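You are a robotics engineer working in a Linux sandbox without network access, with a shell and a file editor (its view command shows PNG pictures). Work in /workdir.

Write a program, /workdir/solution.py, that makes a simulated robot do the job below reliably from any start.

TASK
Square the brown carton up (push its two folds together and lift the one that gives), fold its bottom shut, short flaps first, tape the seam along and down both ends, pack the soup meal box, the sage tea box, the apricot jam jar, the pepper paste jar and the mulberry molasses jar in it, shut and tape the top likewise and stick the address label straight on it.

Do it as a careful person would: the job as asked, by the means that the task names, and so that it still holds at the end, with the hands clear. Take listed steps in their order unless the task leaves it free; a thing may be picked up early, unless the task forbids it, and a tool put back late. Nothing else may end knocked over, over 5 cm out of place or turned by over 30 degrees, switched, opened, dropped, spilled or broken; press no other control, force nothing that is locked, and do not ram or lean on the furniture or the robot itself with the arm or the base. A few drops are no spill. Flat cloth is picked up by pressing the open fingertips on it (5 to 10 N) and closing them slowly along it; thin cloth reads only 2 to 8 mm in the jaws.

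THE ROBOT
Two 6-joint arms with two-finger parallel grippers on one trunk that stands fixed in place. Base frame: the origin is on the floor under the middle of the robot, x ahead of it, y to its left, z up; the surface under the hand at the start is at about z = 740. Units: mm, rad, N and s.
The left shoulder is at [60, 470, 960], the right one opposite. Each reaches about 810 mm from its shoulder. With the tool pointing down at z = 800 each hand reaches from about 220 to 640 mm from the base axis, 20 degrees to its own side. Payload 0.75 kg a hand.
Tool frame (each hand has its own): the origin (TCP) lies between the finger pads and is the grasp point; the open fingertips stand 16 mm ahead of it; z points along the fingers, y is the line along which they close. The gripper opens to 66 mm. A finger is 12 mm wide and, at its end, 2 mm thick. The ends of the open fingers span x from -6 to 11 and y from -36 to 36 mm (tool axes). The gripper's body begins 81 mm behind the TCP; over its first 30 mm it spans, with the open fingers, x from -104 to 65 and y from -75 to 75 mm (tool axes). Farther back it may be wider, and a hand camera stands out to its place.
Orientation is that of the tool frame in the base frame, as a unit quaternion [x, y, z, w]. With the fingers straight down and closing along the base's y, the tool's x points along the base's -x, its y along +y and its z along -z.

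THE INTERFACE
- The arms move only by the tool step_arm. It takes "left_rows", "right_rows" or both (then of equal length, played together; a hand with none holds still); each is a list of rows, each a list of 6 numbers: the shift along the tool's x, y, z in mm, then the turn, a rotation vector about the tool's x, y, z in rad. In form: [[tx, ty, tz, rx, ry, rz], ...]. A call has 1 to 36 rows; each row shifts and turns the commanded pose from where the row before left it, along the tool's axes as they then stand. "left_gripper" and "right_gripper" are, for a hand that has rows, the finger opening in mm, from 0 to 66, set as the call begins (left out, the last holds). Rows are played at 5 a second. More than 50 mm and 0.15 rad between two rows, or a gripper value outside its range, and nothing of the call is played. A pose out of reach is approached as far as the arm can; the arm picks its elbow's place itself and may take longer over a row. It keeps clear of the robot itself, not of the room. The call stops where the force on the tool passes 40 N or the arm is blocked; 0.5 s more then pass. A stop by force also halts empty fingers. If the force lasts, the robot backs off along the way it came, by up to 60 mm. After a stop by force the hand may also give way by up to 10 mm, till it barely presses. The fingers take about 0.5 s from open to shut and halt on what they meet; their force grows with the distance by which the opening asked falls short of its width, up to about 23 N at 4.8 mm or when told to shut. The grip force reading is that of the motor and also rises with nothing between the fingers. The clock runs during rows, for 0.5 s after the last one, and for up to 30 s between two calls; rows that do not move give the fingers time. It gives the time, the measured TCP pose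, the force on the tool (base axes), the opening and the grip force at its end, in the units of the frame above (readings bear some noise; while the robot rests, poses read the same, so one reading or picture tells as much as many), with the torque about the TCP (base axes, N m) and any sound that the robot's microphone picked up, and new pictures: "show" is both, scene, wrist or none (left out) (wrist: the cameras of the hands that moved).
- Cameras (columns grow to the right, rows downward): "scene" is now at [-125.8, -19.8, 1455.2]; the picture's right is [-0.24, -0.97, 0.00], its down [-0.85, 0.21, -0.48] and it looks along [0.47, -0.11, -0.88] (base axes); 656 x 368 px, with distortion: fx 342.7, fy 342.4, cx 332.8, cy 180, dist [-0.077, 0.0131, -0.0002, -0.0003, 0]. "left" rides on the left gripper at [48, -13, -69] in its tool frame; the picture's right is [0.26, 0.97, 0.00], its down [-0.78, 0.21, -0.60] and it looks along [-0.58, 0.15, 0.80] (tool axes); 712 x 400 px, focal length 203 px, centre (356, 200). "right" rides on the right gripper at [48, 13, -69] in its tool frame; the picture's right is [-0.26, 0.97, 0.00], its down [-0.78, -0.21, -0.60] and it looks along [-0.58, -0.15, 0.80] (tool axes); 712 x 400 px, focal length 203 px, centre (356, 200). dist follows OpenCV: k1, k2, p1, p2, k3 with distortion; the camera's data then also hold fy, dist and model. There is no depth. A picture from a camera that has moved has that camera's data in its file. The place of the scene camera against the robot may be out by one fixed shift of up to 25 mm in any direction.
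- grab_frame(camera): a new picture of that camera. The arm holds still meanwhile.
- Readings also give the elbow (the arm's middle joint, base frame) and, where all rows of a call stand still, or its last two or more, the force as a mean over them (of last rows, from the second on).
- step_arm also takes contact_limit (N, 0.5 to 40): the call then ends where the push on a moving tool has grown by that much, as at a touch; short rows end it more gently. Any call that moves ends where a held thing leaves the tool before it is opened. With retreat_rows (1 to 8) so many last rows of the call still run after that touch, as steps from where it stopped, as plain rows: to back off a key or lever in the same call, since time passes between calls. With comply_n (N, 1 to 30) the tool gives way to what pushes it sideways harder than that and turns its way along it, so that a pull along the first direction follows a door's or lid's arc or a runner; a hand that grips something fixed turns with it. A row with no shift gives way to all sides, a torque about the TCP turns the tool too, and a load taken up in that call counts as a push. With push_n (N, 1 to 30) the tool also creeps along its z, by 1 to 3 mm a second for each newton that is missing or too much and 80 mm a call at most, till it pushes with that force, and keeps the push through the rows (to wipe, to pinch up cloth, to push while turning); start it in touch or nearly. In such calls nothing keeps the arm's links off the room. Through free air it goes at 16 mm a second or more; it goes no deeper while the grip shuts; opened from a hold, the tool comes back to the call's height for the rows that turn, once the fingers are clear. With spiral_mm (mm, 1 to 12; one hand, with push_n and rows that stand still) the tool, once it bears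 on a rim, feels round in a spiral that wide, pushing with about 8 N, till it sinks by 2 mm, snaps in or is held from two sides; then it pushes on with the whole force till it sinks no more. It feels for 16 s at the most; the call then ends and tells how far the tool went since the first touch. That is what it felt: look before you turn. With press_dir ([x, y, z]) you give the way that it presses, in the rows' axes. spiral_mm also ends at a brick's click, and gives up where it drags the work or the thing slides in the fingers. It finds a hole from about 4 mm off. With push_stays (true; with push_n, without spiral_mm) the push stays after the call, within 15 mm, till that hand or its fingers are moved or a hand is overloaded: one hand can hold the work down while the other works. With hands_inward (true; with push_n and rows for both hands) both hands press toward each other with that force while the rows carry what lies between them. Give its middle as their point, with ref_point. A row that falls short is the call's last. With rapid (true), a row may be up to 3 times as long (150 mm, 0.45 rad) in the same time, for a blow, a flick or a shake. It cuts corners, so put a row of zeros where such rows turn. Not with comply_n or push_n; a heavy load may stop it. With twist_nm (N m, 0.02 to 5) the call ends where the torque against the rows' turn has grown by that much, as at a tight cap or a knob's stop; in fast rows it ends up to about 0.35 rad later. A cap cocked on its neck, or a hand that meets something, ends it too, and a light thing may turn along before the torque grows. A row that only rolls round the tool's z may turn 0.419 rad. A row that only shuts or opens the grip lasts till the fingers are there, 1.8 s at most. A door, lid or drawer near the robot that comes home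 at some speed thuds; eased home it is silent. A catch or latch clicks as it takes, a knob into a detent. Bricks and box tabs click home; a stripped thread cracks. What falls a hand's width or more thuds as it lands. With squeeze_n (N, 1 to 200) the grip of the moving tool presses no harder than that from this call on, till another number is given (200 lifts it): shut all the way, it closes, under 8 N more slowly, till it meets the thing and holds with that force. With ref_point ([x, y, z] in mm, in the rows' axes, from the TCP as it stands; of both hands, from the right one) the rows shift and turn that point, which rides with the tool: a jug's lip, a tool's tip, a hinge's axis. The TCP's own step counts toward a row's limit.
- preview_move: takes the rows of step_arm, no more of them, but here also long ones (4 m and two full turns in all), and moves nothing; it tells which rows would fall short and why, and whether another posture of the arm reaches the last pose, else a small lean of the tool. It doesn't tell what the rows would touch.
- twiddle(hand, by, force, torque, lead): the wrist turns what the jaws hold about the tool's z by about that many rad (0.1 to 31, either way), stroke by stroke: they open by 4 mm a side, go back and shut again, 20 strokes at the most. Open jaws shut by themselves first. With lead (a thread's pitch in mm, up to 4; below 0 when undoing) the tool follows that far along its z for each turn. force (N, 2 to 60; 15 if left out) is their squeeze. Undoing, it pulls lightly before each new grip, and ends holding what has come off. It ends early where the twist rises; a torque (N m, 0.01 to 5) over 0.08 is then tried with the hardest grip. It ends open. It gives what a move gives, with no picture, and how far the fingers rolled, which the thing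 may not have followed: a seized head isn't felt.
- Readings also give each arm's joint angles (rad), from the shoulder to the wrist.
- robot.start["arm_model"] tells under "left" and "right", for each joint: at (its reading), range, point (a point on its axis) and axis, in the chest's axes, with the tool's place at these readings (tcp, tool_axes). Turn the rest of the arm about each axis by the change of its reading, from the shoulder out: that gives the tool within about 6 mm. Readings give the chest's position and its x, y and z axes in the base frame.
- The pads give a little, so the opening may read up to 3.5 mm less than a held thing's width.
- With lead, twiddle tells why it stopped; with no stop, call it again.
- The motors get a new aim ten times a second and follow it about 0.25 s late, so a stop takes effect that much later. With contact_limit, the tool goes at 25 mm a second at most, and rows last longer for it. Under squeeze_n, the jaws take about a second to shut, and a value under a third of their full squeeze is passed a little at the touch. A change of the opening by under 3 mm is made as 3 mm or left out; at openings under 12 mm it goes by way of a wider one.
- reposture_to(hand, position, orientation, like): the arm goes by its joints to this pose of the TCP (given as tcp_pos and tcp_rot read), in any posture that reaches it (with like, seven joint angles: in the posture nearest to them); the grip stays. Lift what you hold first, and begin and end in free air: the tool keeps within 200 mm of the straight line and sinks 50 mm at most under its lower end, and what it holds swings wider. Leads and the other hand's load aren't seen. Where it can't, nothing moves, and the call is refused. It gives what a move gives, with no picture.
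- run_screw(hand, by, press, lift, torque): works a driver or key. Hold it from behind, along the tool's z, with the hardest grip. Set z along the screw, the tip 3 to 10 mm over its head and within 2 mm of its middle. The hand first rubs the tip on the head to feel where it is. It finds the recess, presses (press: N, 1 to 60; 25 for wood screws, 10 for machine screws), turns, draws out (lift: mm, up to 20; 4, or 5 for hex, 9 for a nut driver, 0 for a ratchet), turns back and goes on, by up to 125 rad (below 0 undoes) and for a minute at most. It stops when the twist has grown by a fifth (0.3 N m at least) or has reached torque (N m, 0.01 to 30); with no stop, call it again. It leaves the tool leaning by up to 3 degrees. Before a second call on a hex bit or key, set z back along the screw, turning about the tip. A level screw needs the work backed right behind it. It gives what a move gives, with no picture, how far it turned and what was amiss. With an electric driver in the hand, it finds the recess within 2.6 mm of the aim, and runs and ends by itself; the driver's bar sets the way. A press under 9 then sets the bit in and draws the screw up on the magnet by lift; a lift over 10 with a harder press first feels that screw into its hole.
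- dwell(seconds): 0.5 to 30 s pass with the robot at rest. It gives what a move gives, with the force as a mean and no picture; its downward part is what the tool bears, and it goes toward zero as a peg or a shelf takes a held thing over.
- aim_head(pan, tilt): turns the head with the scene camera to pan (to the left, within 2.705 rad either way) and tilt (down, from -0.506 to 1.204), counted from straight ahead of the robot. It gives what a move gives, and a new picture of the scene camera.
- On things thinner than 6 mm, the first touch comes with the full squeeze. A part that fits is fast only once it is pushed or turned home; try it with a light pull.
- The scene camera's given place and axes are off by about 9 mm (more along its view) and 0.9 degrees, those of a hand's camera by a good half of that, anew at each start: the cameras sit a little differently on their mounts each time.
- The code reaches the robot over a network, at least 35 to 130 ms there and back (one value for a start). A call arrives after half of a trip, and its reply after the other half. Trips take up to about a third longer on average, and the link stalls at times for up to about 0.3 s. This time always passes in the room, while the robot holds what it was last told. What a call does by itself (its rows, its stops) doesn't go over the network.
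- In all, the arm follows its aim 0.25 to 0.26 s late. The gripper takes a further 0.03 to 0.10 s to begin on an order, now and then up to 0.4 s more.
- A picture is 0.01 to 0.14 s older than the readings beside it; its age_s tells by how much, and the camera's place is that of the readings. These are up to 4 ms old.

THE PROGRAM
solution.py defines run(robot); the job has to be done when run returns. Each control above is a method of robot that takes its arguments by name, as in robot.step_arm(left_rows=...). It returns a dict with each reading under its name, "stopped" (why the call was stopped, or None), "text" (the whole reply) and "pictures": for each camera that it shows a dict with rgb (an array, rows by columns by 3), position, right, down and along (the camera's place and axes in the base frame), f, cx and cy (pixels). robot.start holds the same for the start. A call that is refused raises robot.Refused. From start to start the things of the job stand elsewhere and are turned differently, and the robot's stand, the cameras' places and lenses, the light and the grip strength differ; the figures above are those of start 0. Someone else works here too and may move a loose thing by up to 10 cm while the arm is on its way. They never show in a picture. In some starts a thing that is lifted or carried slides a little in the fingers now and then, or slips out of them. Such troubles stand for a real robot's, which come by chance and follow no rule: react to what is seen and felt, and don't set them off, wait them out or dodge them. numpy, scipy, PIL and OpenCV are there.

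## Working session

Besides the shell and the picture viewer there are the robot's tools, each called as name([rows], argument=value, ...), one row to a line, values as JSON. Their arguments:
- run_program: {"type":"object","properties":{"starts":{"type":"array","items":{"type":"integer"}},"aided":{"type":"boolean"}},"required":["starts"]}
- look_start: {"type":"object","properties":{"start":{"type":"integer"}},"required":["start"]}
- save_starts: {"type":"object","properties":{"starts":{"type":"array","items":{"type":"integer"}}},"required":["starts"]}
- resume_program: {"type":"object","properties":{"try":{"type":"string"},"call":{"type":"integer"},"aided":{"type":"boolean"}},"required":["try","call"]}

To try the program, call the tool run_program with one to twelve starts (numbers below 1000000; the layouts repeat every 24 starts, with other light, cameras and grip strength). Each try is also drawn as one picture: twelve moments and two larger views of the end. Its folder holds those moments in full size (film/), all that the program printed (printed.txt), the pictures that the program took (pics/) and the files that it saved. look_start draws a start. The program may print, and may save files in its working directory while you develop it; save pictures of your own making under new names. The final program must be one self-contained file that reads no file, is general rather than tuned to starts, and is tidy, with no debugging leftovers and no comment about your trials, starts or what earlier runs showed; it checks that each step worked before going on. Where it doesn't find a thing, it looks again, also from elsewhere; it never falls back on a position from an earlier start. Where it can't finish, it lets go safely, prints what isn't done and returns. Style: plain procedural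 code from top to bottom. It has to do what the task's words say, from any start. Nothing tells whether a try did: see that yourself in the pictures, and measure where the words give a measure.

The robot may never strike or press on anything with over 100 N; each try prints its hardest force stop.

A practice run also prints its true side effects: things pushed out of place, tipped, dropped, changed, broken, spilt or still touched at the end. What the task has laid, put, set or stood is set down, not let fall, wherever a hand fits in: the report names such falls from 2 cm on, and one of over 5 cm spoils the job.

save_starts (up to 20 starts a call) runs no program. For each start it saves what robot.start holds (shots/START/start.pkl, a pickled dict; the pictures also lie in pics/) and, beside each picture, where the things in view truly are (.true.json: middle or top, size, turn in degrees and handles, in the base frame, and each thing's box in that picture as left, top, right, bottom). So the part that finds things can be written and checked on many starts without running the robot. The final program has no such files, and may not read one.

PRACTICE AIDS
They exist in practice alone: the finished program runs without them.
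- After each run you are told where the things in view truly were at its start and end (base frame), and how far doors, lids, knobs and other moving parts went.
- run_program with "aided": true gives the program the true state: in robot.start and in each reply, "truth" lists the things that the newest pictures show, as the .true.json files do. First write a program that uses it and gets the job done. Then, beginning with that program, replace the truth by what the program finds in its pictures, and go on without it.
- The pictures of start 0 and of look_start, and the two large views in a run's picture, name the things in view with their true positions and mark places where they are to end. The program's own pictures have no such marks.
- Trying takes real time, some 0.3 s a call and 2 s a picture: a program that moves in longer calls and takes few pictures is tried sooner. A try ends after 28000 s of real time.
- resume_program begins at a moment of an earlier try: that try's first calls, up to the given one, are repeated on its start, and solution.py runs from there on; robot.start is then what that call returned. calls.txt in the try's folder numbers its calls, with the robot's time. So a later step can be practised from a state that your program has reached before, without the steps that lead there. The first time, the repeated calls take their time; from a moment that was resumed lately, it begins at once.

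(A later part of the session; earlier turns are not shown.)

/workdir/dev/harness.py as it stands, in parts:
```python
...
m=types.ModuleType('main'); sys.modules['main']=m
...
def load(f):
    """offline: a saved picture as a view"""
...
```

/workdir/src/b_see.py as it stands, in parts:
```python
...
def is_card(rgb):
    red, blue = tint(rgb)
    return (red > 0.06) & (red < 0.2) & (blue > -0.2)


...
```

run_program(starts=[0,1,2,3,4,6,7,9,10,11], aided=true)

```text
start 0: the program ran to its end; ended at 88 s after 73 calls; force stops 0; side effects: none; picture: runs/076_start0/film.png
truly, at the start (base frame, mm): brown carton middle [395.0, -225.0, 742.0], turned -90.0 degrees; soup meal box middle [424.0, 32.0, 754.0], turned -46.0 degrees; brown carton inside top [350.0, -225.0, 818.0], turned -90.0 degrees; sage tea box middle [385.0, 181.0, 753.0], turned 118.0 degrees; apricot jam jar middle [268.0, 204.0, 770.0], turned 156.0 degrees; pepper paste jar middle [531.0, 94.0, 770.0], turned 77.0 degrees; mulberry molasses jar middle [290.0, 120.0, 770.0], turned -90.0 degrees; address label middle [520.0, -15.0, 815.0], turned -90.0 degrees; brown carton left bottom flap middle [310.0, -190.0, 748.0], turned to 0.0 degrees (shut 90.0, open 0.0); brown carton left wall middle [395.0, -190.0, 748.0], turned to 2.0 degrees (shut 90.0, open 0.0); brown carton front bottom flap middle [306.0, -225.0, 742.0], turned to 0.0 degrees (shut 90.0, open 0.0); brown carton left top flap middle [480.0, -190.0, 748.0], turned to 0.0 degrees (shut 90.0, open 0.0); brown carton front top flap middle [484.0, -225.0, 742.0], turned to 0.0 degrees (shut 90.0, open 0.0); label feeder middle [546.0, -15.0, 777.0], turned -90.0 degrees; brown carton back bottom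 flap middle [306.0, -375.0, 751.0], turned to 0.0 degrees (shut 90.0, open 0.0); brown carton back wall middle [395.0, -375.0, 751.0], turned to 178.0 degrees (shut 90.0, open 0.0)
truly, at the end (base frame, mm): brown carton middle [395.0, -225.0, 742.0], turned -90.0 degrees; soup meal box middle [424.0, 32.0, 754.0], turned -46.0 degrees; brown carton inside top [350.0, -225.0, 818.0], turned -90.0 degrees; sage tea box middle [385.0, 181.0, 753.0], turned 118.0 degrees; apricot jam jar middle [268.0, 204.0, 770.0], turned 156.0 degrees; pepper paste jar middle [586.0, 109.0, 770.0], turned 74.0 degrees; mulberry molasses jar middle [290.0, 120.0, 770.0], turned -90.0 degrees; address label middle [520.0, -15.0, 815.0], turned -90.0 degrees; brown carton back bottom flap middle [306.0, -375.0, 751.0], turned to 0.0 degrees (shut 90.0, open 0.0); red tape gun middle [414.0, -606.0, 769.0], turned 10.0 degrees; brown carton back wall middle [395.0, -375.0, 751.0], turned to 178.0 degrees (shut 90.0, open 0.0); brown carton back top flap middle [484.0, -375.0, 751.0], turned to 0.0 degrees (shut 90.0, open 0.0)
truly, parts that move: brown carton left bottom flap turns from 90 (shut) to 0 (open) degrees: 0 at the start, 0 to 0 on the way, 0 at the end; brown carton left wall turns from 90 (shut) to 0 (open) degrees: 2 at the start, 2 to 2 on the way, 2 at the end; brown carton front bottom flap turns from 90 (shut) to 0 (open) degrees: 0 at the start, 0 to 0 on the way, 0 at the end; brown carton left top flap turns from 90 (shut) to 0 (open) degrees: 0 at the start, 0 to 0 on the way, 0 at the end; brown carton front top flap turns from 90 (shut) to 0 (open) degrees: 0 at the start, 0 to 0 on the way, 0 at the end; brown carton back bottom flap turns from 90 (shut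) to 0 (open) degrees: 0 at the start, 0 to 0 on the way, 0 at the end; brown carton back wall turns from 90 (shut) to 0 (open) degrees: 178 at the start, 178 to 178 on the way, 178 at the end; brown carton back top flap turns from 90 (shut) to 0 (open) degrees: 0 at the start, 0 to 0 on the way, 0 at the end
flat [ 396.4 -223.8    0.1] ([395.0, -225.0, 742.0], -90.0) [100, 81, 71, 84, 76, 81, 73, 87, 72, 80, 65, 67, 66, 65, 76]
left [ 0.8  0.3 -0.3 -2.9 -0.1  0.1] [ 5.3 -3.9 -9.5]
right [ 0.1 -0.3  0.4  0.  -1.2  0.4] [ 1.1  0.8 -5.5]
scene [-7.8  0.1 -0.1  0.2  0.4 -0.7 -0.9]
== cal 3s: call 50
== hover 0s: call 73

start 1: the program ran to its end; ended at 92 s after 73 calls; force stops 0; side effects: none; picture: runs/076_start1/film.png
truly, at the start (base frame, mm): brown carton middle [395.0, -125.0, 742.0], turned -90.0 degrees; soup meal box middle [389.0, 46.0, 754.0], turned 100.0 degrees; brown carton inside top [350.0, -125.0, 818.0], turned -90.0 degrees; sage tea box middle [405.0, 160.0, 753.0], turned -90.0 degrees; apricot jam jar middle [375.0, 254.0, 770.0], turned 74.0 degrees; pepper paste jar middle [564.0, -27.0, 770.0], turned -94.0 degrees; mulberry molasses jar middle [284.0, 251.0, 770.0], turned -175.0 degrees; address label middle [520.0, 85.0, 815.0], turned -90.0 degrees; brown carton left wall middle [395.0, -90.0, 748.0], turned to 2.0 degrees (shut 90.0, open 0.0); brown carton left bottom flap middle [310.0, -90.0, 748.0], turned to 0.0 degrees (shut 90.0, open 0.0); brown carton left top flap middle [480.0, -90.0, 748.0], turned to 0.0 degrees (shut 90.0, open 0.0); brown carton front bottom flap middle [306.0, -125.0, 742.0], turned to 0.0 degrees (shut 90.0, open 0.0); brown carton front top flap middle [484.0, -125.0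, 742.0], turned to 0.0 degrees (shut 90.0, open 0.0); brown carton back wall middle [395.0, -275.0, 751.0], turned to 178.0 degrees (shut 90.0, open 0.0); brown carton back bottom flap middle [306.0, -275.0, 751.0], turned to 0.0 degrees (shut 90.0, open 0.0); brown carton back top flap middle [484.0, -275.0, 751.0], turned to 0.0 degrees (shut 90.0, open 0.0)
truly, at the end (base frame, mm): brown carton middle [395.0, -125.0, 742.0], turned -90.0 degrees; soup meal box middle [389.0, 46.0, 754.0], turned 100.0 degrees; brown carton inside top [350.0, -125.0, 818.0], turned -90.0 degrees; sage tea box middle [405.0, 160.0, 753.0], turned -90.0 degrees; apricot jam jar middle [375.0, 254.0, 770.0], turned 74.0 degrees; pepper paste jar middle [564.0, -27.0, 770.0], turned -94.0 degrees; mulberry molasses jar middle [284.0, 251.0, 770.0], turned -175.0 degrees; address label middle [520.0, 85.0, 815.0], turned -90.0 degrees; red tape gun middle [414.0, -506.0, 769.0], turned 10.0 degrees; brown carton right bottom flap middle [310.0, -310.0, 744.0], turned to -0.0 degrees (shut 90.0, open 0.0); brown carton back bottom flap middle [306.0, -275.0, 751.0], turned to 0.0 degrees (shut 90.0, open 0.0); brown carton right wall middle [395.0, -310.0, 744.0], turned to 2.0 degrees (shut 90.0, open 0.0); brown carton back wall middle [395.0, -275.0, 751.0], turned to 178.0 degrees (shut 90.0, open 0.0)
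truly, parts that move: brown carton left wall turns from 90 (shut) to 0 (open) degrees: 2 at the start, 2 to 2 on the way, 2 at the end; brown carton left bottom flap turns from 90 (shut) to 0 (open) degrees: 0 at the start, 0 to 0 on the way, 0 at the end; brown carton left top flap turns from 90 (shut) to 0 (open) degrees: 0 at the start, 0 to 0 on the way, 0 at the end; brown carton front bottom flap turns from 90 (shut) to 0 (open) degrees: 0 at the start, 0 to 0 on the way, 0 at the end; brown carton front top flap turns from 90 (shut) to 0 (open) degrees: 0 at the start, 0 to 0 on the way, 0 at the end; brown carton back wall turns from 90 (shut) to 0 (open) degrees: 178 at the start, 178 to 178 on the way, 178 at the end; brown carton back bottom flap turns from 90 (shut) to 0 (open) degrees: 0 at the start, 0 to 0 on the way, 0 at the end; brown carton back top flap turns from 90 (shut) to 0 (open) degrees: 0 at the start, 0 to 0 on the way, 0 at the end
flat [ 392.9 -125.7    0.2] ([395.0, -125.0, 742.0], -90.0) [99, 84, 59, 68, 93, 86, 60, 84, 72, 66, 57, 82, 69, 82, 63]
left [-1.2 -0.   0.1  2.6  1.5  1. ] [-6.7  4.   0.9]
right [ 0.  -0.2  0.4 -1.2  0.4 -0.4] [-1.7  4.7  5.2]
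scene [-4.4 -4.7  6.2 -0.2  0.2 -0.1 -1. ]
== cal 3s: call 50
== hover 0s: call 73

start 2: the program ran to its end; ended at 6 s after 5 calls; force stops 0; side effects: none; picture: runs/076_start2/film.png
truly, at the start (base frame, mm): brown carton middle [462.0, -178.0, 742.0], turned -61.0 degrees; soup meal box middle [467.0, 75.0, 754.0], turned 82.0 degrees; brown carton inside top [423.0, -200.0, 818.0], turned -61.0 degrees; sage tea box middle [364.0, 56.0, 753.0], turned 161.0 degrees; apricot jam jar middle [447.0, 167.0, 770.0], turned -81.0 degrees; pepper paste jar middle [564.0, 270.0, 770.0], turned 8.0 degrees; mulberry molasses jar middle [408.0, 289.0, 770.0], turned -156.0 degrees; address label middle [646.0, 110.0, 815.0], turned -62.0 degrees; brown carton left bottom flap middle [371.0, -189.0, 748.0], turned to 0.0 degrees (shut 90.0, open 0.0); brown carton front bottom flap middle [385.0, -221.0, 742.0], turned to 0.0 degrees (shut 90.0, open 0.0); brown carton left wall middle [445.0, -147.0, 748.0], turned to 2.0 degrees (shut 90.0, open 0.0); brown carton left top flap middle [519.0, -106.0, 748.0], turned to 0.0 degrees (shut 90.0, open 0.0); brown carton front top flap middle [540.0, -135.0, 742.0], turned to 0.0 degrees (shut 90.0, open 0.0); brown carton back bottom flap middle [458.0, -352.0, 751.0], turned to 0.0 degrees (shut 90.0, open 0.0); brown carton back wall middle [535.0, -309.0, 751.0], turned to 178.0 degrees (shut 90.0, open 0.0); label feeder middle [669.0, 122.0, 777.0], turned -62.0 degrees
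truly, at the end (base frame, mm): brown carton middle [462.0, -178.0, 742.0], turned -61.0 degrees; soup meal box middle [467.0, 75.0, 754.0], turned 82.0 degrees; brown carton inside top [423.0, -200.0, 818.0], turned -61.0 degrees; sage tea box middle [364.0, 56.0, 753.0], turned 161.0 degrees; apricot jam jar middle [447.0, 167.0, 770.0], turned -81.0 degrees; pepper paste jar middle [564.0, 270.0, 770.0], turned 8.0 degrees; mulberry molasses jar middle [408.0, 289.0, 770.0], turned -156.0 degrees; address label middle [646.0, 110.0, 815.0], turned -62.0 degrees; red tape gun middle [514.0, -506.0, 769.0], turned 10.0 degrees; brown carton back bottom flap middle [458.0, -352.0, 751.0], turned to 0.0 degrees (shut 90.0, open 0.0); brown carton right bottom flap middle [478.0, -381.0, 744.0], turned to -0.0 degrees (shut 90.0, open 0.0)
truly, parts that move: brown carton left bottom flap turns from 90 (shut) to 0 (open) degrees: 0 at the start, 0 to 0 on the way, 0 at the end; brown carton front bottom flap turns from 90 (shut) to 0 (open) degrees: 0 at the start, 0 to 0 on the way, 0 at the end; brown carton left wall turns from 90 (shut) to 0 (open) degrees: 2 at the start, 2 to 2 on the way, 2 at the end; brown carton left top flap turns from 90 (shut) to 0 (open) degrees: 0 at the start, 0 to 0 on the way, 0 at the end; brown carton front top flap turns from 90 (shut) to 0 (open) degrees: 0 at the start, 0 to 0 on the way, 0 at the end; brown carton back bottom flap turns from 90 (shut) to 0 (open) degrees: 0 at the start, 0 to 0 on the way, 0 at the end; brown carton back wall turns from 90 (shut) to 0 (open) degrees: 178 at the start, 178 to 178 on the way, 178 at the end; brown carton back top flap turns from 90 (shut) to 0 (open) degrees: 0 at the start, 0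 to 0 on the way, 0 at the end
FAILED cal TypeError('cannot unpack non-iterable NoneType object') [('cal', 4), ('calibrate', 47)]
== failed: call 4

start 3: the program ran to its end; ended at 87 s after 72 calls; force stops 0; side effects: none; picture: runs/076_start3/film.png
truly, at the start (base frame, mm): soup meal box middle [485.0, 230.0, 754.0], turned 58.0 degrees; brown carton inside top [436.0, -172.0, 818.0], turned -121.0 degrees; sage tea box middle [405.0, 124.0, 753.0], turned -106.0 degrees; apricot jam jar middle [323.0, -24.0, 770.0], turned -71.0 degrees; pepper paste jar middle [474.0, 19.0, 770.0], turned 57.0 degrees; mulberry molasses jar middle [321.0, 260.0, 770.0], turned -96.0 degrees; address label middle [595.0, 72.0, 815.0], turned -61.0 degrees; brown carton front bottom flap middle [398.0, -150.0, 742.0], turned to 0.0 degrees (shut 90.0, open 0.0); brown carton left bottom flap middle [419.0, -122.0, 748.0], turned to 0.0 degrees (shut 90.0, open 0.0); brown carton back bottom flap middle [321.0, -279.0, 751.0], turned to 0.0 degrees (shut 90.0, open 0.0); label feeder middle [617.0, 85.0, 777.0], turned -61.0 degrees; brown carton left wall middle [492.0, -165.0, 748.0], turned to 2.0 degrees (shut 90.0, open 0.0); brown carton back wall middle [398.0, -324.0, 751.0], turned to 178.0 degrees (shut 90.0, open 0.0)
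truly, at the end (base frame, mm): brown carton middle [474.0, -195.0, 742.0], turned -121.0 degrees; soup meal box middle [485.0, 230.0, 754.0], turned 58.0 degrees; brown carton inside top [436.0, -172.0, 818.0], turned -121.0 degrees; sage tea box middle [405.0, 124.0, 753.0], turned -106.0 degrees; apricot jam jar middle [323.0, -24.0, 770.0], turned -71.0 degrees; pepper paste jar middle [474.0, 19.0, 770.0], turned 57.0 degrees; mulberry molasses jar middle [321.0, 260.0, 770.0], turned -96.0 degrees; address label middle [595.0, 72.0, 815.0], turned -61.0 degrees; red tape gun middle [464.0, -556.0, 769.0], turned 10.0 degrees; brown carton right wall middle [380.0, -354.0, 744.0], turned to 2.0 degrees (shut 90.0, open 0.0); brown carton right top flap middle [453.0, -397.0, 744.0], turned to -0.0 degrees (shut 90.0, open 0.0); brown carton back wall middle [398.0, -324.0, 751.0], turned to 178.0 degrees (shut 90.0, open 0.0); brown carton back bottom flap middle [321.0, -279.0, 751.0], turned to 0.0 degrees (shut 90.0, open 0.0); brown carton back top flap middle [474.0, -369.0, 751.0], turned to 0.0 degrees (shut 90.0, open 0.0)
truly, parts that move: brown carton front bottom flap turns from 90 (shut) to 0 (open) degrees: 0 at the start, 0 to 0 on the way, 0 at the end; brown carton left bottom flap turns from 90 (shut) to 0 (open) degrees: 0 at the start, 0 to 0 on the way, 0 at the end; brown carton back bottom flap turns from 90 (shut) to 0 (open) degrees: 0 at the start, 0 to 0 on the way, 0 at the end; brown carton left wall turns from 90 (shut) to 0 (open) degrees: 2 at the start, 2 to 2 on the way, 2 at the end; brown carton back wall turns from 90 (shut) to 0 (open) degrees: 178 at the start, 178 to 178 on the way, 178 at the end; brown carton back top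 flap turns from 90 (shut) to 0 (open) degrees: 0 at the start, 0 to 0 on the way, 0 at the end; brown carton left top flap turns from 90 (shut) to 0 (open) degrees: 0 at the start, 0 to 0 on the way, 0 at the end; brown carton front top flap turns from 90 (shut) to 0 (open) degrees: 0 at the start, 0 to 0 on the way, 0 at the end
flat [ 472.  -195.8  -30.4] ([474.0, -195.0, 742.0], -121.0) [87, 73, 58, 84, 69, 67, 66, 73, 71, 57, 72, 65, 74, 60, 60]
left [-0.6 -0.3 -0.2  1.8  1.6 -0.2] [-3.2  0.1  6.6]
right [-1.2  0.  -0.2  3.   1.1 -1.4] [-2.1  0.5  3.5]
scene [ 0.9 12.1  4.5  0.3 -0.   0.7 -0.8]
== cal 3s: call 49
== hover 0s: call 72

start 4: the program ran to its end; ended at 83 s after 72 calls; force stops 0; side effects: none; picture: runs/076_start4/film.png
truly, at the start (base frame, mm): brown carton middle [344.0, -171.0, 742.0], turned -62.0 degrees; soup meal box middle [406.0, 44.0, 754.0], turned -85.0 degrees; brown carton inside top [305.0, -193.0, 818.0], turned -62.0 degrees; sage tea box middle [533.0, 246.0, 753.0], turned -175.0 degrees; apricot jam jar middle [290.0, 29.0, 770.0], turned -85.0 degrees; pepper paste jar middle [372.0, 189.0, 770.0], turned -111.0 degrees; mulberry molasses jar middle [348.0, 314.0, 770.0], turned -172.0 degrees; address label middle [520.0, 62.0, 815.0], turned -112.0 degrees; brown carton left wall middle [328.0, -140.0, 748.0], turned to 2.0 degrees (shut 90.0, open 0.0); brown carton left top flap middle [403.0, -100.0, 748.0], turned to 0.0 degrees (shut 90.0, open 0.0); brown carton front top flap middle [423.0, -129.0, 742.0], turned to 0.0 degrees (shut 90.0, open 0.0); brown carton left bottom flap middle [253.0, -181.0, 748.0], turned to 0.0 degrees (shut 90.0, open 0.0); brown carton front bottom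 flap middle [266.0, -213.0, 742.0], turned to 0.0 degrees (shut 90.0, open 0.0); brown carton back wall middle [415.0, -304.0, 751.0], turned to 178.0 degrees (shut 90.0, open 0.0); brown carton back top flap middle [493.0, -262.0, 751.0], turned to 0.0 degrees (shut 90.0, open 0.0); label feeder middle [544.0, 53.0, 777.0], turned -112.0 degrees
truly, at the end (base frame, mm): brown carton middle [344.0, -171.0, 742.0], turned -62.0 degrees; soup meal box middle [406.0, 44.0, 754.0], turned -85.0 degrees; brown carton inside top [305.0, -193.0, 818.0], turned -62.0 degrees; sage tea box middle [533.0, 246.0, 753.0], turned -175.0 degrees; apricot jam jar middle [290.0, 29.0, 770.0], turned -85.0 degrees; pepper paste jar middle [372.0, 189.0, 770.0], turned -111.0 degrees; mulberry molasses jar middle [348.0, 314.0, 770.0], turned -172.0 degrees; address label middle [520.0, 62.0, 815.0], turned -112.0 degrees; red tape gun middle [414.0, -506.0, 769.0], turned 10.0 degrees; brown carton back bottom flap middle [337.0, -346.0, 751.0], turned to 0.0 degrees (shut 90.0, open 0.0); brown carton back wall middle [415.0, -304.0, 751.0], turned to 178.0 degrees (shut 90.0, open 0.0)
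truly, parts that move: brown carton left wall turns from 90 (shut) to 0 (open) degrees: 2 at the start, 2 to 2 on the way, 2 at the end; brown carton left top flap turns from 90 (shut) to 0 (open) degrees: 0 at the start, 0 to 0 on the way, 0 at the end; brown carton front top flap turns from 90 (shut) to 0 (open) degrees: 0 at the start, 0 to 0 on the way, 0 at the end; brown carton left bottom flap turns from 90 (shut) to 0 (open) degrees: 0 at the start, 0 to 0 on the way, 0 at the end; brown carton front bottom flap turns from 90 (shut) to 0 (open) degrees: 0 at the start, 0 to 0 on the way, 0 at the end; brown carton back wall turns from 90 (shut) to 0 (open) degrees: 178 at the start, 178 to 178 on the way, 178 at the end; brown carton back top flap turns from 90 (shut) to 0 (open) degrees: 0 at the start, 0 to 0 on the way, 0 at the end; brown carton back bottom flap turns from 90 (shut) to 0 (open) degrees: 0 at the start, 0 to 0 on the way, 0 at the end
flat [ 344.8 -170.1   28.2] ([344.0, -171.0, 742.0], -62.0) [59, 76, 66, 65, 73, 59, 54, 59, 69, 53, 76, 50, 78, 54, 49]
left [ 0.4  0.3 -0.  -1.9 -0.   5.3] [-5.7 10.  -2.2]
right [ 0.3  0.1  0.  -1.2 -0.3 -3.3] [ 1.2  1.9 -4.6]
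scene [ 9.4  8.2 -7.1  0.7  0.1  0.3  1.6]
== cal 3s: call 49
== hover 0s: call 72

start 6: the program ran to its end; ended at 6 s after 5 calls; force stops 0; side effects: none; picture: runs/076_start6/film.png
truly, at the start (base frame, mm): brown carton middle [434.0, -204.0, 742.0], turned -111.0 degrees; soup meal box middle [491.0, 7.0, 754.0], turned -147.0 degrees; brown carton inside top [392.0, -188.0, 818.0], turned -111.0 degrees; sage tea box middle [461.0, 212.0, 753.0], turned 90.0 degrees; apricot jam jar middle [376.0, 9.0, 770.0], turned -19.0 degrees; pepper paste jar middle [391.0, 120.0, 770.0], turned 26.0 degrees; mulberry molasses jar middle [316.0, 215.0, 770.0], turned 142.0 degrees; address label middle [614.0, 46.0, 815.0], turned -69.0 degrees; brown carton left bottom flap middle [367.0, -140.0, 748.0], turned to 0.0 degrees (shut 90.0, open 0.0); brown carton front bottom flap middle [351.0, -172.0, 742.0], turned to 0.0 degrees (shut 90.0, open 0.0); brown carton left wall middle [446.0, -171.0, 748.0], turned to 2.0 degrees (shut 90.0, open 0.0); brown carton back bottom flap middle [297.0, -311.0, 751.0], turned to 0.0 degrees (shut 90.0, open 0.0); brown carton back wall middle [379.0, -344.0, 751.0], turned to 178.0 degrees (shut 90.0, open 0.0); brown carton left top flap middle [525.0, -202.0, 748.0], turned to 0.0 degrees (shut 90.0, open 0.0); brown carton front top flap middle [516.0, -236.0, 742.0], turned to 0.0 degrees (shut 90.0, open 0.0); brown carton back top flap middle [462.0, -376.0, 751.0], turned to 0.0 degrees (shut 90.0, open 0.0)
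truly, at the end (base frame, mm): brown carton middle [434.0, -204.0, 742.0], turned -111.0 degrees; soup meal box middle [491.0, 7.0, 754.0], turned -147.0 degrees; brown carton inside top [392.0, -188.0, 818.0], turned -111.0 degrees; sage tea box middle [461.0, 212.0, 753.0], turned 90.0 degrees; apricot jam jar middle [376.0, 9.0, 770.0], turned -19.0 degrees; pepper paste jar middle [391.0, 120.0, 770.0], turned 26.0 degrees; mulberry molasses jar middle [316.0, 215.0, 770.0], turned 142.0 degrees; address label middle [614.0, 46.0, 815.0], turned -69.0 degrees; brown carton right wall middle [367.0, -376.0, 744.0], turned to 2.0 degrees (shut 90.0, open 0.0); red tape gun middle [464.0, -556.0, 769.0], turned 10.0 degrees; brown carton back bottom flap middle [297.0, -311.0, 751.0], turned to 0.0 degrees (shut 90.0, open 0.0); brown carton back wall middle [379.0, -344.0, 751.0], turned to 178.0 degrees (shut 90.0, open 0.0); brown carton back top flap middle [462.0, -376.0, 751.0], turned to 0.0 degrees (shut 90.0, open 0.0)
truly, parts that move: brown carton left bottom flap turns from 90 (shut) to 0 (open) degrees: 0 at the start, 0 to 0 on the way, 0 at the end; brown carton front bottom flap turns from 90 (shut) to 0 (open) degrees: 0 at the start, 0 to 0 on the way, 0 at the end; brown carton left wall turns from 90 (shut) to 0 (open) degrees: 2 at the start, 2 to 2 on the way, 2 at the end; brown carton back bottom flap turns from 90 (shut) to 0 (open) degrees: 0 at the start, 0 to 0 on the way, 0 at the end; brown carton back wall turns from 90 (shut) to 0 (open) degrees: 178 at the start, 178 to 178 on the way, 178 at the end; brown carton left top flap turns from 90 (shut) to 0 (open) degrees: 0 at the start, 0 to 0 on the way, 0 at the end; brown carton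 front top flap turns from 90 (shut) to 0 (open) degrees: 0 at the start, 0 to 0 on the way, 0 at the end; brown carton back top flap turns from 90 (shut) to 0 (open) degrees: 0 at the start, 0 to 0 on the way, 0 at the end
FAILED cal TypeError('cannot unpack non-iterable NoneType object') [('cal', 4), ('calibrate', 47)]
== failed: call 4

start 7: the program ran to its end; ended at 84 s after 72 calls; force stops 0; side effects: none; picture: runs/076_start7/film.png
truly, at the start (base frame, mm): brown carton middle [405.0, -257.0, 742.0], turned -93.0 degrees; soup meal box middle [417.0, 26.0, 754.0], turned -80.0 degrees; brown carton inside top [361.0, -255.0, 818.0], turned -93.0 degrees; sage tea box middle [335.0, 161.0, 753.0], turned -154.0 degrees; apricot jam jar middle [384.0, -52.0, 770.0], turned 5.0 degrees; pepper paste jar middle [283.0, 47.0, 770.0], turned -65.0 degrees; mulberry molasses jar middle [481.0, 150.0, 770.0], turned 138.0 degrees; address label middle [530.0, -17.0, 815.0], turned -97.0 degrees; brown carton left bottom flap middle [322.0, -218.0, 748.0], turned to 0.0 degrees (shut 90.0, open 0.0); brown carton left wall middle [407.0, -222.0, 748.0], turned to 2.0 degrees (shut 90.0, open 0.0); brown carton front bottom flap middle [317.0, -253.0, 742.0], turned to 0.0 degrees (shut 90.0, open 0.0); brown carton left top flap middle [492.0, -226.0, 748.0], turned to 0.0 degrees (shut 90.0, open 0.0); brown carton front top flap middle [494.0, -262.0, 742.0], turned to 0.0 degrees (shut 90.0, open 0.0); brown carton back bottom flap middle [310.0, -403.0, 751.0], turned to 0.0 degrees (shut 90.0, open 0.0); brown carton back wall middle [398.0, -407.0, 751.0], turned to 178.0 degrees (shut 90.0, open 0.0); brown carton back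 top flap middle [487.0, -411.0, 751.0], turned to 0.0 degrees (shut 90.0, open 0.0)
truly, at the end (base frame, mm): brown carton middle [405.0, -257.0, 742.0], turned -93.0 degrees; soup meal box middle [417.0, 26.0, 754.0], turned -80.0 degrees; brown carton inside top [361.0, -255.0, 818.0], turned -93.0 degrees; sage tea box middle [335.0, 161.0, 753.0], turned -154.0 degrees; apricot jam jar middle [384.0, -52.0, 770.0], turned 5.0 degrees; pepper paste jar middle [283.0, 47.0, 770.0], turned -65.0 degrees; mulberry molasses jar middle [481.0, 150.0, 770.0], turned 138.0 degrees; address label middle [530.0, -17.0, 815.0], turned -97.0 degrees; brown carton back bottom flap middle [310.0, -403.0, 751.0], turned to 0.0 degrees (shut 90.0, open 0.0); red tape gun middle [414.0, -606.0, 769.0], turned 10.0 degrees; brown carton back wall middle [398.0, -407.0, 751.0], turned to 178.0 degrees (shut 90.0, open 0.0); brown carton back top flap middle [487.0, -411.0, 751.0], turned to 0.0 degrees (shut 90.0, open 0.0); brown carton front bottom flap middle [317.0, -253.0, 742.0], turned to 0.0 degrees (shut 90.0, open 0.0)
truly, parts that move: brown carton left bottom flap turns from 90 (shut) to 0 (open) degrees: 0 at the start, 0 to 0 on the way, 0 at the end; brown carton left wall turns from 90 (shut) to 0 (open) degrees: 2 at the start, 2 to 2 on the way, 2 at the end; brown carton front bottom flap turns from 90 (shut) to 0 (open) degrees: 0 at the start, 0 to 0 on the way, 0 at the end; brown carton left top flap turns from 90 (shut) to 0 (open) degrees: 0 at the start, 0 to 0 on the way, 0 at the end; brown carton front top flap turns from 90 (shut) to 0 (open) degrees: 0 at the start, 0 to 0 on the way, 0 at the end; brown carton back bottom flap turns from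 90 (shut) to 0 (open) degrees: 0 at the start, 0 to 0 on the way, 0 at the end; brown carton back wall turns from 90 (shut) to 0 (open) degrees: 178 at the start, 178 to 178 on the way, 178 at the end; brown carton back top flap turns from 90 (shut) to 0 (open) degrees: 0 at the start, 0 to 0 on the way, 0 at the end
flat [ 406.1 -258.6   -2.6] ([405.0, -257.0, 742.0], -93.0) [94, 81, 72, 86, 82, 80, 76, 80, 62, 56, 79, 71, 64, 66, 80]
left [ 0.3  0.1 -0.3  0.2 -1.2  0.3] [ 4.6  1.8 -7. ]
right [ 0.1 -0.1  0.4 -0.9 -0.6  2.7] [-2.5 -0.   4.6]
scene [ 4.8  0.5 12.8  0.5 -0.9 -0.9 -1. ]
== cal 3s: call 49
== hover 0s: call 72

start 9: the program ran to its end; ended at 84 s after 72 calls; force stops 0; side effects: none; picture: runs/076_start9/film.png
truly, at the start (base frame, mm): brown carton middle [445.0, -75.0, 742.0], turned -90.0 degrees; soup meal box middle [422.0, 96.0, 754.0], turned 0.0 degrees; brown carton inside top [400.0, -75.0, 818.0], turned -90.0 degrees; sage tea box middle [455.0, 210.0, 753.0], turned -90.0 degrees; apricot jam jar middle [349.0, 120.0, 770.0], turned 83.0 degrees; pepper paste jar middle [490.0, 285.0, 770.0], turned 82.0 degrees; mulberry molasses jar middle [343.0, 239.0, 770.0], turned -113.0 degrees; address label middle [570.0, 135.0, 815.0], turned -90.0 degrees; brown carton left bottom flap middle [360.0, -40.0, 748.0], turned to 0.0 degrees (shut 90.0, open 0.0); brown carton front bottom flap middle [356.0, -75.0, 742.0], turned to 0.0 degrees (shut 90.0, open 0.0); brown carton left wall middle [445.0, -40.0, 748.0], turned to 2.0 degrees (shut 90.0, open 0.0); brown carton back bottom flap middle [356.0, -225.0, 751.0], turned to 0.0 degrees (shut 90.0, open 0.0); brown carton back wall middle [445.0, -225.0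, 751.0], turned to 178.0 degrees (shut 90.0, open 0.0); brown carton left top flap middle [530.0, -40.0, 748.0], turned to 0.0 degrees (shut 90.0, open 0.0); brown carton front top flap middle [534.0, -75.0, 742.0], turned to 0.0 degrees (shut 90.0, open 0.0); label feeder middle [596.0, 135.0, 777.0], turned -90.0 degrees
truly, at the end (base frame, mm): brown carton middle [445.0, -75.0, 742.0], turned -90.0 degrees; soup meal box middle [422.0, 96.0, 754.0], turned 0.0 degrees; brown carton inside top [400.0, -75.0, 818.0], turned -90.0 degrees; sage tea box middle [455.0, 210.0, 753.0], turned -90.0 degrees; apricot jam jar middle [349.0, 120.0, 770.0], turned 83.0 degrees; pepper paste jar middle [490.0, 285.0, 770.0], turned 82.0 degrees; mulberry molasses jar middle [343.0, 239.0, 770.0], turned -113.0 degrees; address label middle [570.0, 135.0, 815.0], turned -90.0 degrees; red tape gun middle [464.0, -456.0, 769.0], turned 10.0 degrees; brown carton right bottom flap middle [360.0, -260.0, 744.0], turned to -0.0 degrees (shut 90.0, open 0.0)
truly, parts that move: brown carton left bottom flap turns from 90 (shut) to 0 (open) degrees: 0 at the start, 0 to 0 on the way, 0 at the end; brown carton front bottom flap turns from 90 (shut) to 0 (open) degrees: 0 at the start, 0 to 0 on the way, 0 at the end; brown carton left wall turns from 90 (shut) to 0 (open) degrees: 2 at the start, 2 to 2 on the way, 2 at the end; brown carton back bottom flap turns from 90 (shut) to 0 (open) degrees: 0 at the start, 0 to 0 on the way, 0 at the end; brown carton back wall turns from 90 (shut) to 0 (open) degrees: 178 at the start, 178 to 178 on the way, 178 at the end; brown carton left top flap turns from 90 (shut) to 0 (open) degrees: 0 at the start, 0 to 0 on the way, 0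 at the end; brown carton front top flap turns from 90 (shut) to 0 (open) degrees: 0 at the start, 0 to 0 on the way, 0 at the end; brown carton back top flap turns from 90 (shut) to 0 (open) degrees: 0 at the start, 0 to 0 on the way, 0 at the end
flat [444.8 -72.4   0.4] ([445.0, -75.0, 742.0], -90.0) [99, 76, 67, 69, 88, 80, 70, 78, 64, 74, 69, 76, 57, 65, 69]
left [ 0.3  0.3 -0.4 -1.2  0.2 -2.2] [ 6.2  3.7 -7.8]
right [ 1.6  0.6 -0.7 -3.5 -0.3 -2.6] [ 0.8  5.7 -1.5]
scene [ 5.8  0.3 -0.6 -0.1  0.5  0.5  0.9]
== cal 3s: call 49
== hover 0s: call 72

start 10: the program ran to its end; ended at 84 s after 72 calls; force stops 0; side effects: none; picture: runs/076_start10/film.png
truly, at the start (base frame, mm): brown carton middle [380.0, -197.0, 742.0], turned -94.0 degrees; soup meal box middle [477.0, 59.0, 754.0], turned 40.0 degrees; brown carton inside top [336.0, -194.0, 818.0], turned -94.0 degrees; sage tea box middle [525.0, 180.0, 753.0], turned 80.0 degrees; apricot jam jar middle [367.0, 8.0, 770.0], turned -179.0 degrees; pepper paste jar middle [310.0, 116.0, 770.0], turned 78.0 degrees; mulberry molasses jar middle [322.0, 264.0, 770.0], turned -172.0 degrees; address label middle [603.0, 50.0, 815.0], turned -117.0 degrees; brown carton left wall middle [383.0, -162.0, 748.0], turned to 2.0 degrees (shut 90.0, open 0.0); brown carton left top flap middle [467.0, -168.0, 748.0], turned to 0.0 degrees (shut 90.0, open 0.0); brown carton front top flap middle [469.0, -203.0, 742.0], turned to 0.0 degrees (shut 90.0, open 0.0); brown carton back wall middle [369.0, -346.0, 751.0], turned to 178.0 degrees (shut 90.0, open 0.0); brown carton left bottom flap middle [298.0, -156.0, 748.0], turned to 0.0 degrees (shut 90.0, open 0.0); brown carton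 front bottom flap middle [291.0, -190.0, 742.0], turned to 0.0 degrees (shut 90.0, open 0.0); brown carton back top flap middle [458.0, -353.0, 751.0], turned to 0.0 degrees (shut 90.0, open 0.0); brown carton back bottom flap middle [280.0, -340.0, 751.0], turned to 0.0 degrees (shut 90.0, open 0.0)
truly, at the end (base frame, mm): soup meal box middle [477.0, 59.0, 754.0], turned 40.0 degrees; brown carton inside top [336.0, -194.0, 818.0], turned -94.0 degrees; sage tea box middle [525.0, 180.0, 753.0], turned 80.0 degrees; apricot jam jar middle [367.0, 8.0, 770.0], turned -179.0 degrees; pepper paste jar middle [310.0, 116.0, 770.0], turned 78.0 degrees; mulberry molasses jar middle [322.0, 264.0, 770.0], turned -172.0 degrees; address label middle [603.0, 50.0, 815.0], turned -117.0 degrees; brown carton back bottom flap middle [280.0, -340.0, 751.0], turned to 0.0 degrees (shut 90.0, open 0.0); red tape gun middle [464.0, -556.0, 769.0], turned 10.0 degrees; brown carton back wall middle [369.0, -346.0, 751.0], turned to 178.0 degrees (shut 90.0, open 0.0); brown carton back top flap middle [458.0, -353.0, 751.0], turned to 0.0 degrees (shut 90.0, open 0.0)
truly, parts that move: brown carton left wall turns from 90 (shut) to 0 (open) degrees: 2 at the start, 2 to 2 on the way, 2 at the end; brown carton left top flap turns from 90 (shut) to 0 (open) degrees: 0 at the start, 0 to 0 on the way, 0 at the end; brown carton front top flap turns from 90 (shut) to 0 (open) degrees: 0 at the start, 0 to 0 on the way, 0 at the end; brown carton back wall turns from 90 (shut) to 0 (open) degrees: 178 at the start, 178 to 178 on the way, 178 at the end; brown carton left bottom flap turns from 90 (shut) to 0 (open) degrees: 0 at the start, 0 to 0 on the way, 0 at the end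; brown carton front bottom flap turns from 90 (shut) to 0 (open) degrees: 0 at the start, 0 to 0 on the way, 0 at the end; brown carton back top flap turns from 90 (shut) to 0 (open) degrees: 0 at the start, 0 to 0 on the way, 0 at the end; brown carton back bottom flap turns from 90 (shut) to 0 (open) degrees: 0 at the start, 0 to 0 on the way, 0 at the end
flat [ 376.9 -196.9   -4.9] ([380.0, -197.0, 742.0], -94.0) [95, 80, 78, 73, 66, 65, 54, 81, 79, 52, 73, 70, 64, 59, 61]
left [ 2.6  0.8 -0.5 -5.8 -1.7 -0.3] [ 7.9 -3.8 -9.7]
right [-1.2 -0.2 -0.2  2.2  2.3  4.4] [ 0.7 -1.   1.9]
scene [-13.9 -10.8  12.8  -0.1   0.2  -1.   -2.6]
== cal 3s: call 49
== hover 0s: call 72

start 11: the program ran to its end; ended at 84 s after 72 calls; force stops 0; side effects: none; picture: runs/076_start11/film.png
truly, at the start (base frame, mm): brown carton middle [320.0, -176.0, 742.0], turned -88.0 degrees; soup meal box middle [420.0, 26.0, 754.0], turned -98.0 degrees; brown carton inside top [276.0, -177.0, 818.0], turned -88.0 degrees; sage tea box middle [310.0, 174.0, 753.0], turned 0.0 degrees; apricot jam jar middle [442.0, 292.0, 770.0], turned 111.0 degrees; pepper paste jar middle [297.0, 272.0, 770.0], turned -96.0 degrees; mulberry molasses jar middle [291.0, 52.0, 770.0], turned -47.0 degrees; address label middle [541.0, 67.0, 815.0], turned -92.0 degrees; brown carton left wall middle [319.0, -140.0, 748.0], turned to 2.0 degrees (shut 90.0, open 0.0); brown carton left top flap middle [404.0, -138.0, 748.0], turned to 0.0 degrees (shut 90.0, open 0.0); brown carton left bottom flap middle [234.0, -143.0, 748.0], turned to 0.0 degrees (shut 90.0, open 0.0); brown carton front top flap middle [409.0, -173.0, 742.0], turned to 0.0 degrees (shut 90.0, open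 0.0); brown carton front bottom flap middle [232.0, -178.0, 742.0], turned to 0.0 degrees (shut 90.0, open 0.0); brown carton back wall middle [325.0, -325.0, 751.0], turned to 178.0 degrees (shut 90.0, open 0.0); brown carton back top flap middle [414.0, -322.0, 751.0], turned to 0.0 degrees (shut 90.0, open 0.0); brown carton back bottom flap middle [237.0, -328.0, 751.0], turned to 0.0 degrees (shut 90.0, open 0.0)
truly, at the end (base frame, mm): soup meal box middle [420.0, 26.0, 754.0], turned -98.0 degrees; brown carton inside top [276.0, -177.0, 818.0], turned -88.0 degrees; sage tea box middle [310.0, 174.0, 753.0], turned 0.0 degrees; apricot jam jar middle [442.0, 292.0, 770.0], turned 111.0 degrees; pepper paste jar middle [297.0, 272.0, 770.0], turned -96.0 degrees; mulberry molasses jar middle [291.0, 52.0, 770.0], turned -47.0 degrees; address label middle [541.0, 67.0, 815.0], turned -92.0 degrees; red tape gun middle [414.0, -506.0, 769.0], turned 10.0 degrees; brown carton back bottom flap middle [237.0, -328.0, 751.0], turned to 0.0 degrees (shut 90.0, open 0.0); brown carton back wall middle [325.0, -325.0, 751.0], turned to 178.0 degrees (shut 90.0, open 0.0); brown carton back top flap middle [414.0, -322.0, 751.0], turned to 0.0 degrees (shut 90.0, open 0.0)
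truly, parts that move: brown carton left wall turns from 90 (shut) to 0 (open) degrees: 2 at the start, 2 to 2 on the way, 2 at the end; brown carton left top flap turns from 90 (shut) to 0 (open) degrees: 0 at the start, 0 to 0 on the way, 0 at the end; brown carton left bottom flap turns from 90 (shut) to 0 (open) degrees: 0 at the start, 0 to 0 on the way, 0 at the end; brown carton front top flap turns from 90 (shut) to 0 (open) degrees: 0 at the start, 0 to 0 on the way, 0 at the end; brown carton front bottom flap turns from 90 (shut) to 0 (open) degrees: 0 at the start, 0 to 0 on the way, 0 at the end; brown carton back wall turns from 90 (shut) to 0 (open) degrees: 178 at the start, 178 to 178 on the way, 178 at the end; brown carton back top flap turns from 90 (shut) to 0 (open) degrees: 0 at the start, 0 to 0 on the way, 0 at the end; brown carton back bottom flap turns from 90 (shut) to 0 (open) degrees: 0 at the start, 0 to 0 on the way, 0 at the end
flat [ 318.8 -174.8    1.9] ([320.0, -176.0, 742.0], -88.0) [64, 70, 74, 70, 72, 65, 43, 78, 57, 65, 65, 59, 61, 62, 44]
left [ 1.6  0.2 -0.2 -4.6  0.1 -0.9] [ 2.6 -6.6 -5.3]
right [ 0.1 -0.1 -0.1 -1.4  1.1  1.9] [-0.4  3.7 -3. ]
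scene [-2.1 10.1  1.8  0.3  0.3  0.7 -0.5]
== cal 3s: call 49
== hover 0s: call 72
```

```bash
cd /workdir; cat > tmp/t.py <<'E'
import sys; sys.path.insert(0,'/workdir/dev')
from harness import *
ims=[]
for s in (2,6,4,11):
    v=load(f'runs/076_start{s}/im/004s.png'); im=np.uint8(v.shot.rgb[:,:,::-1]).copy()
    k=is_card(v.shot.rgb); im[k]=im[k]*0.5+vec(128,0,0); ims.append(im)
cv2.imwrite('tmp/m.png',np.vstack([np.hstack(ims[:2]),np.hstack(ims[2:])]))
E
python3 tmp/t.py
```

```text
(no output)
```

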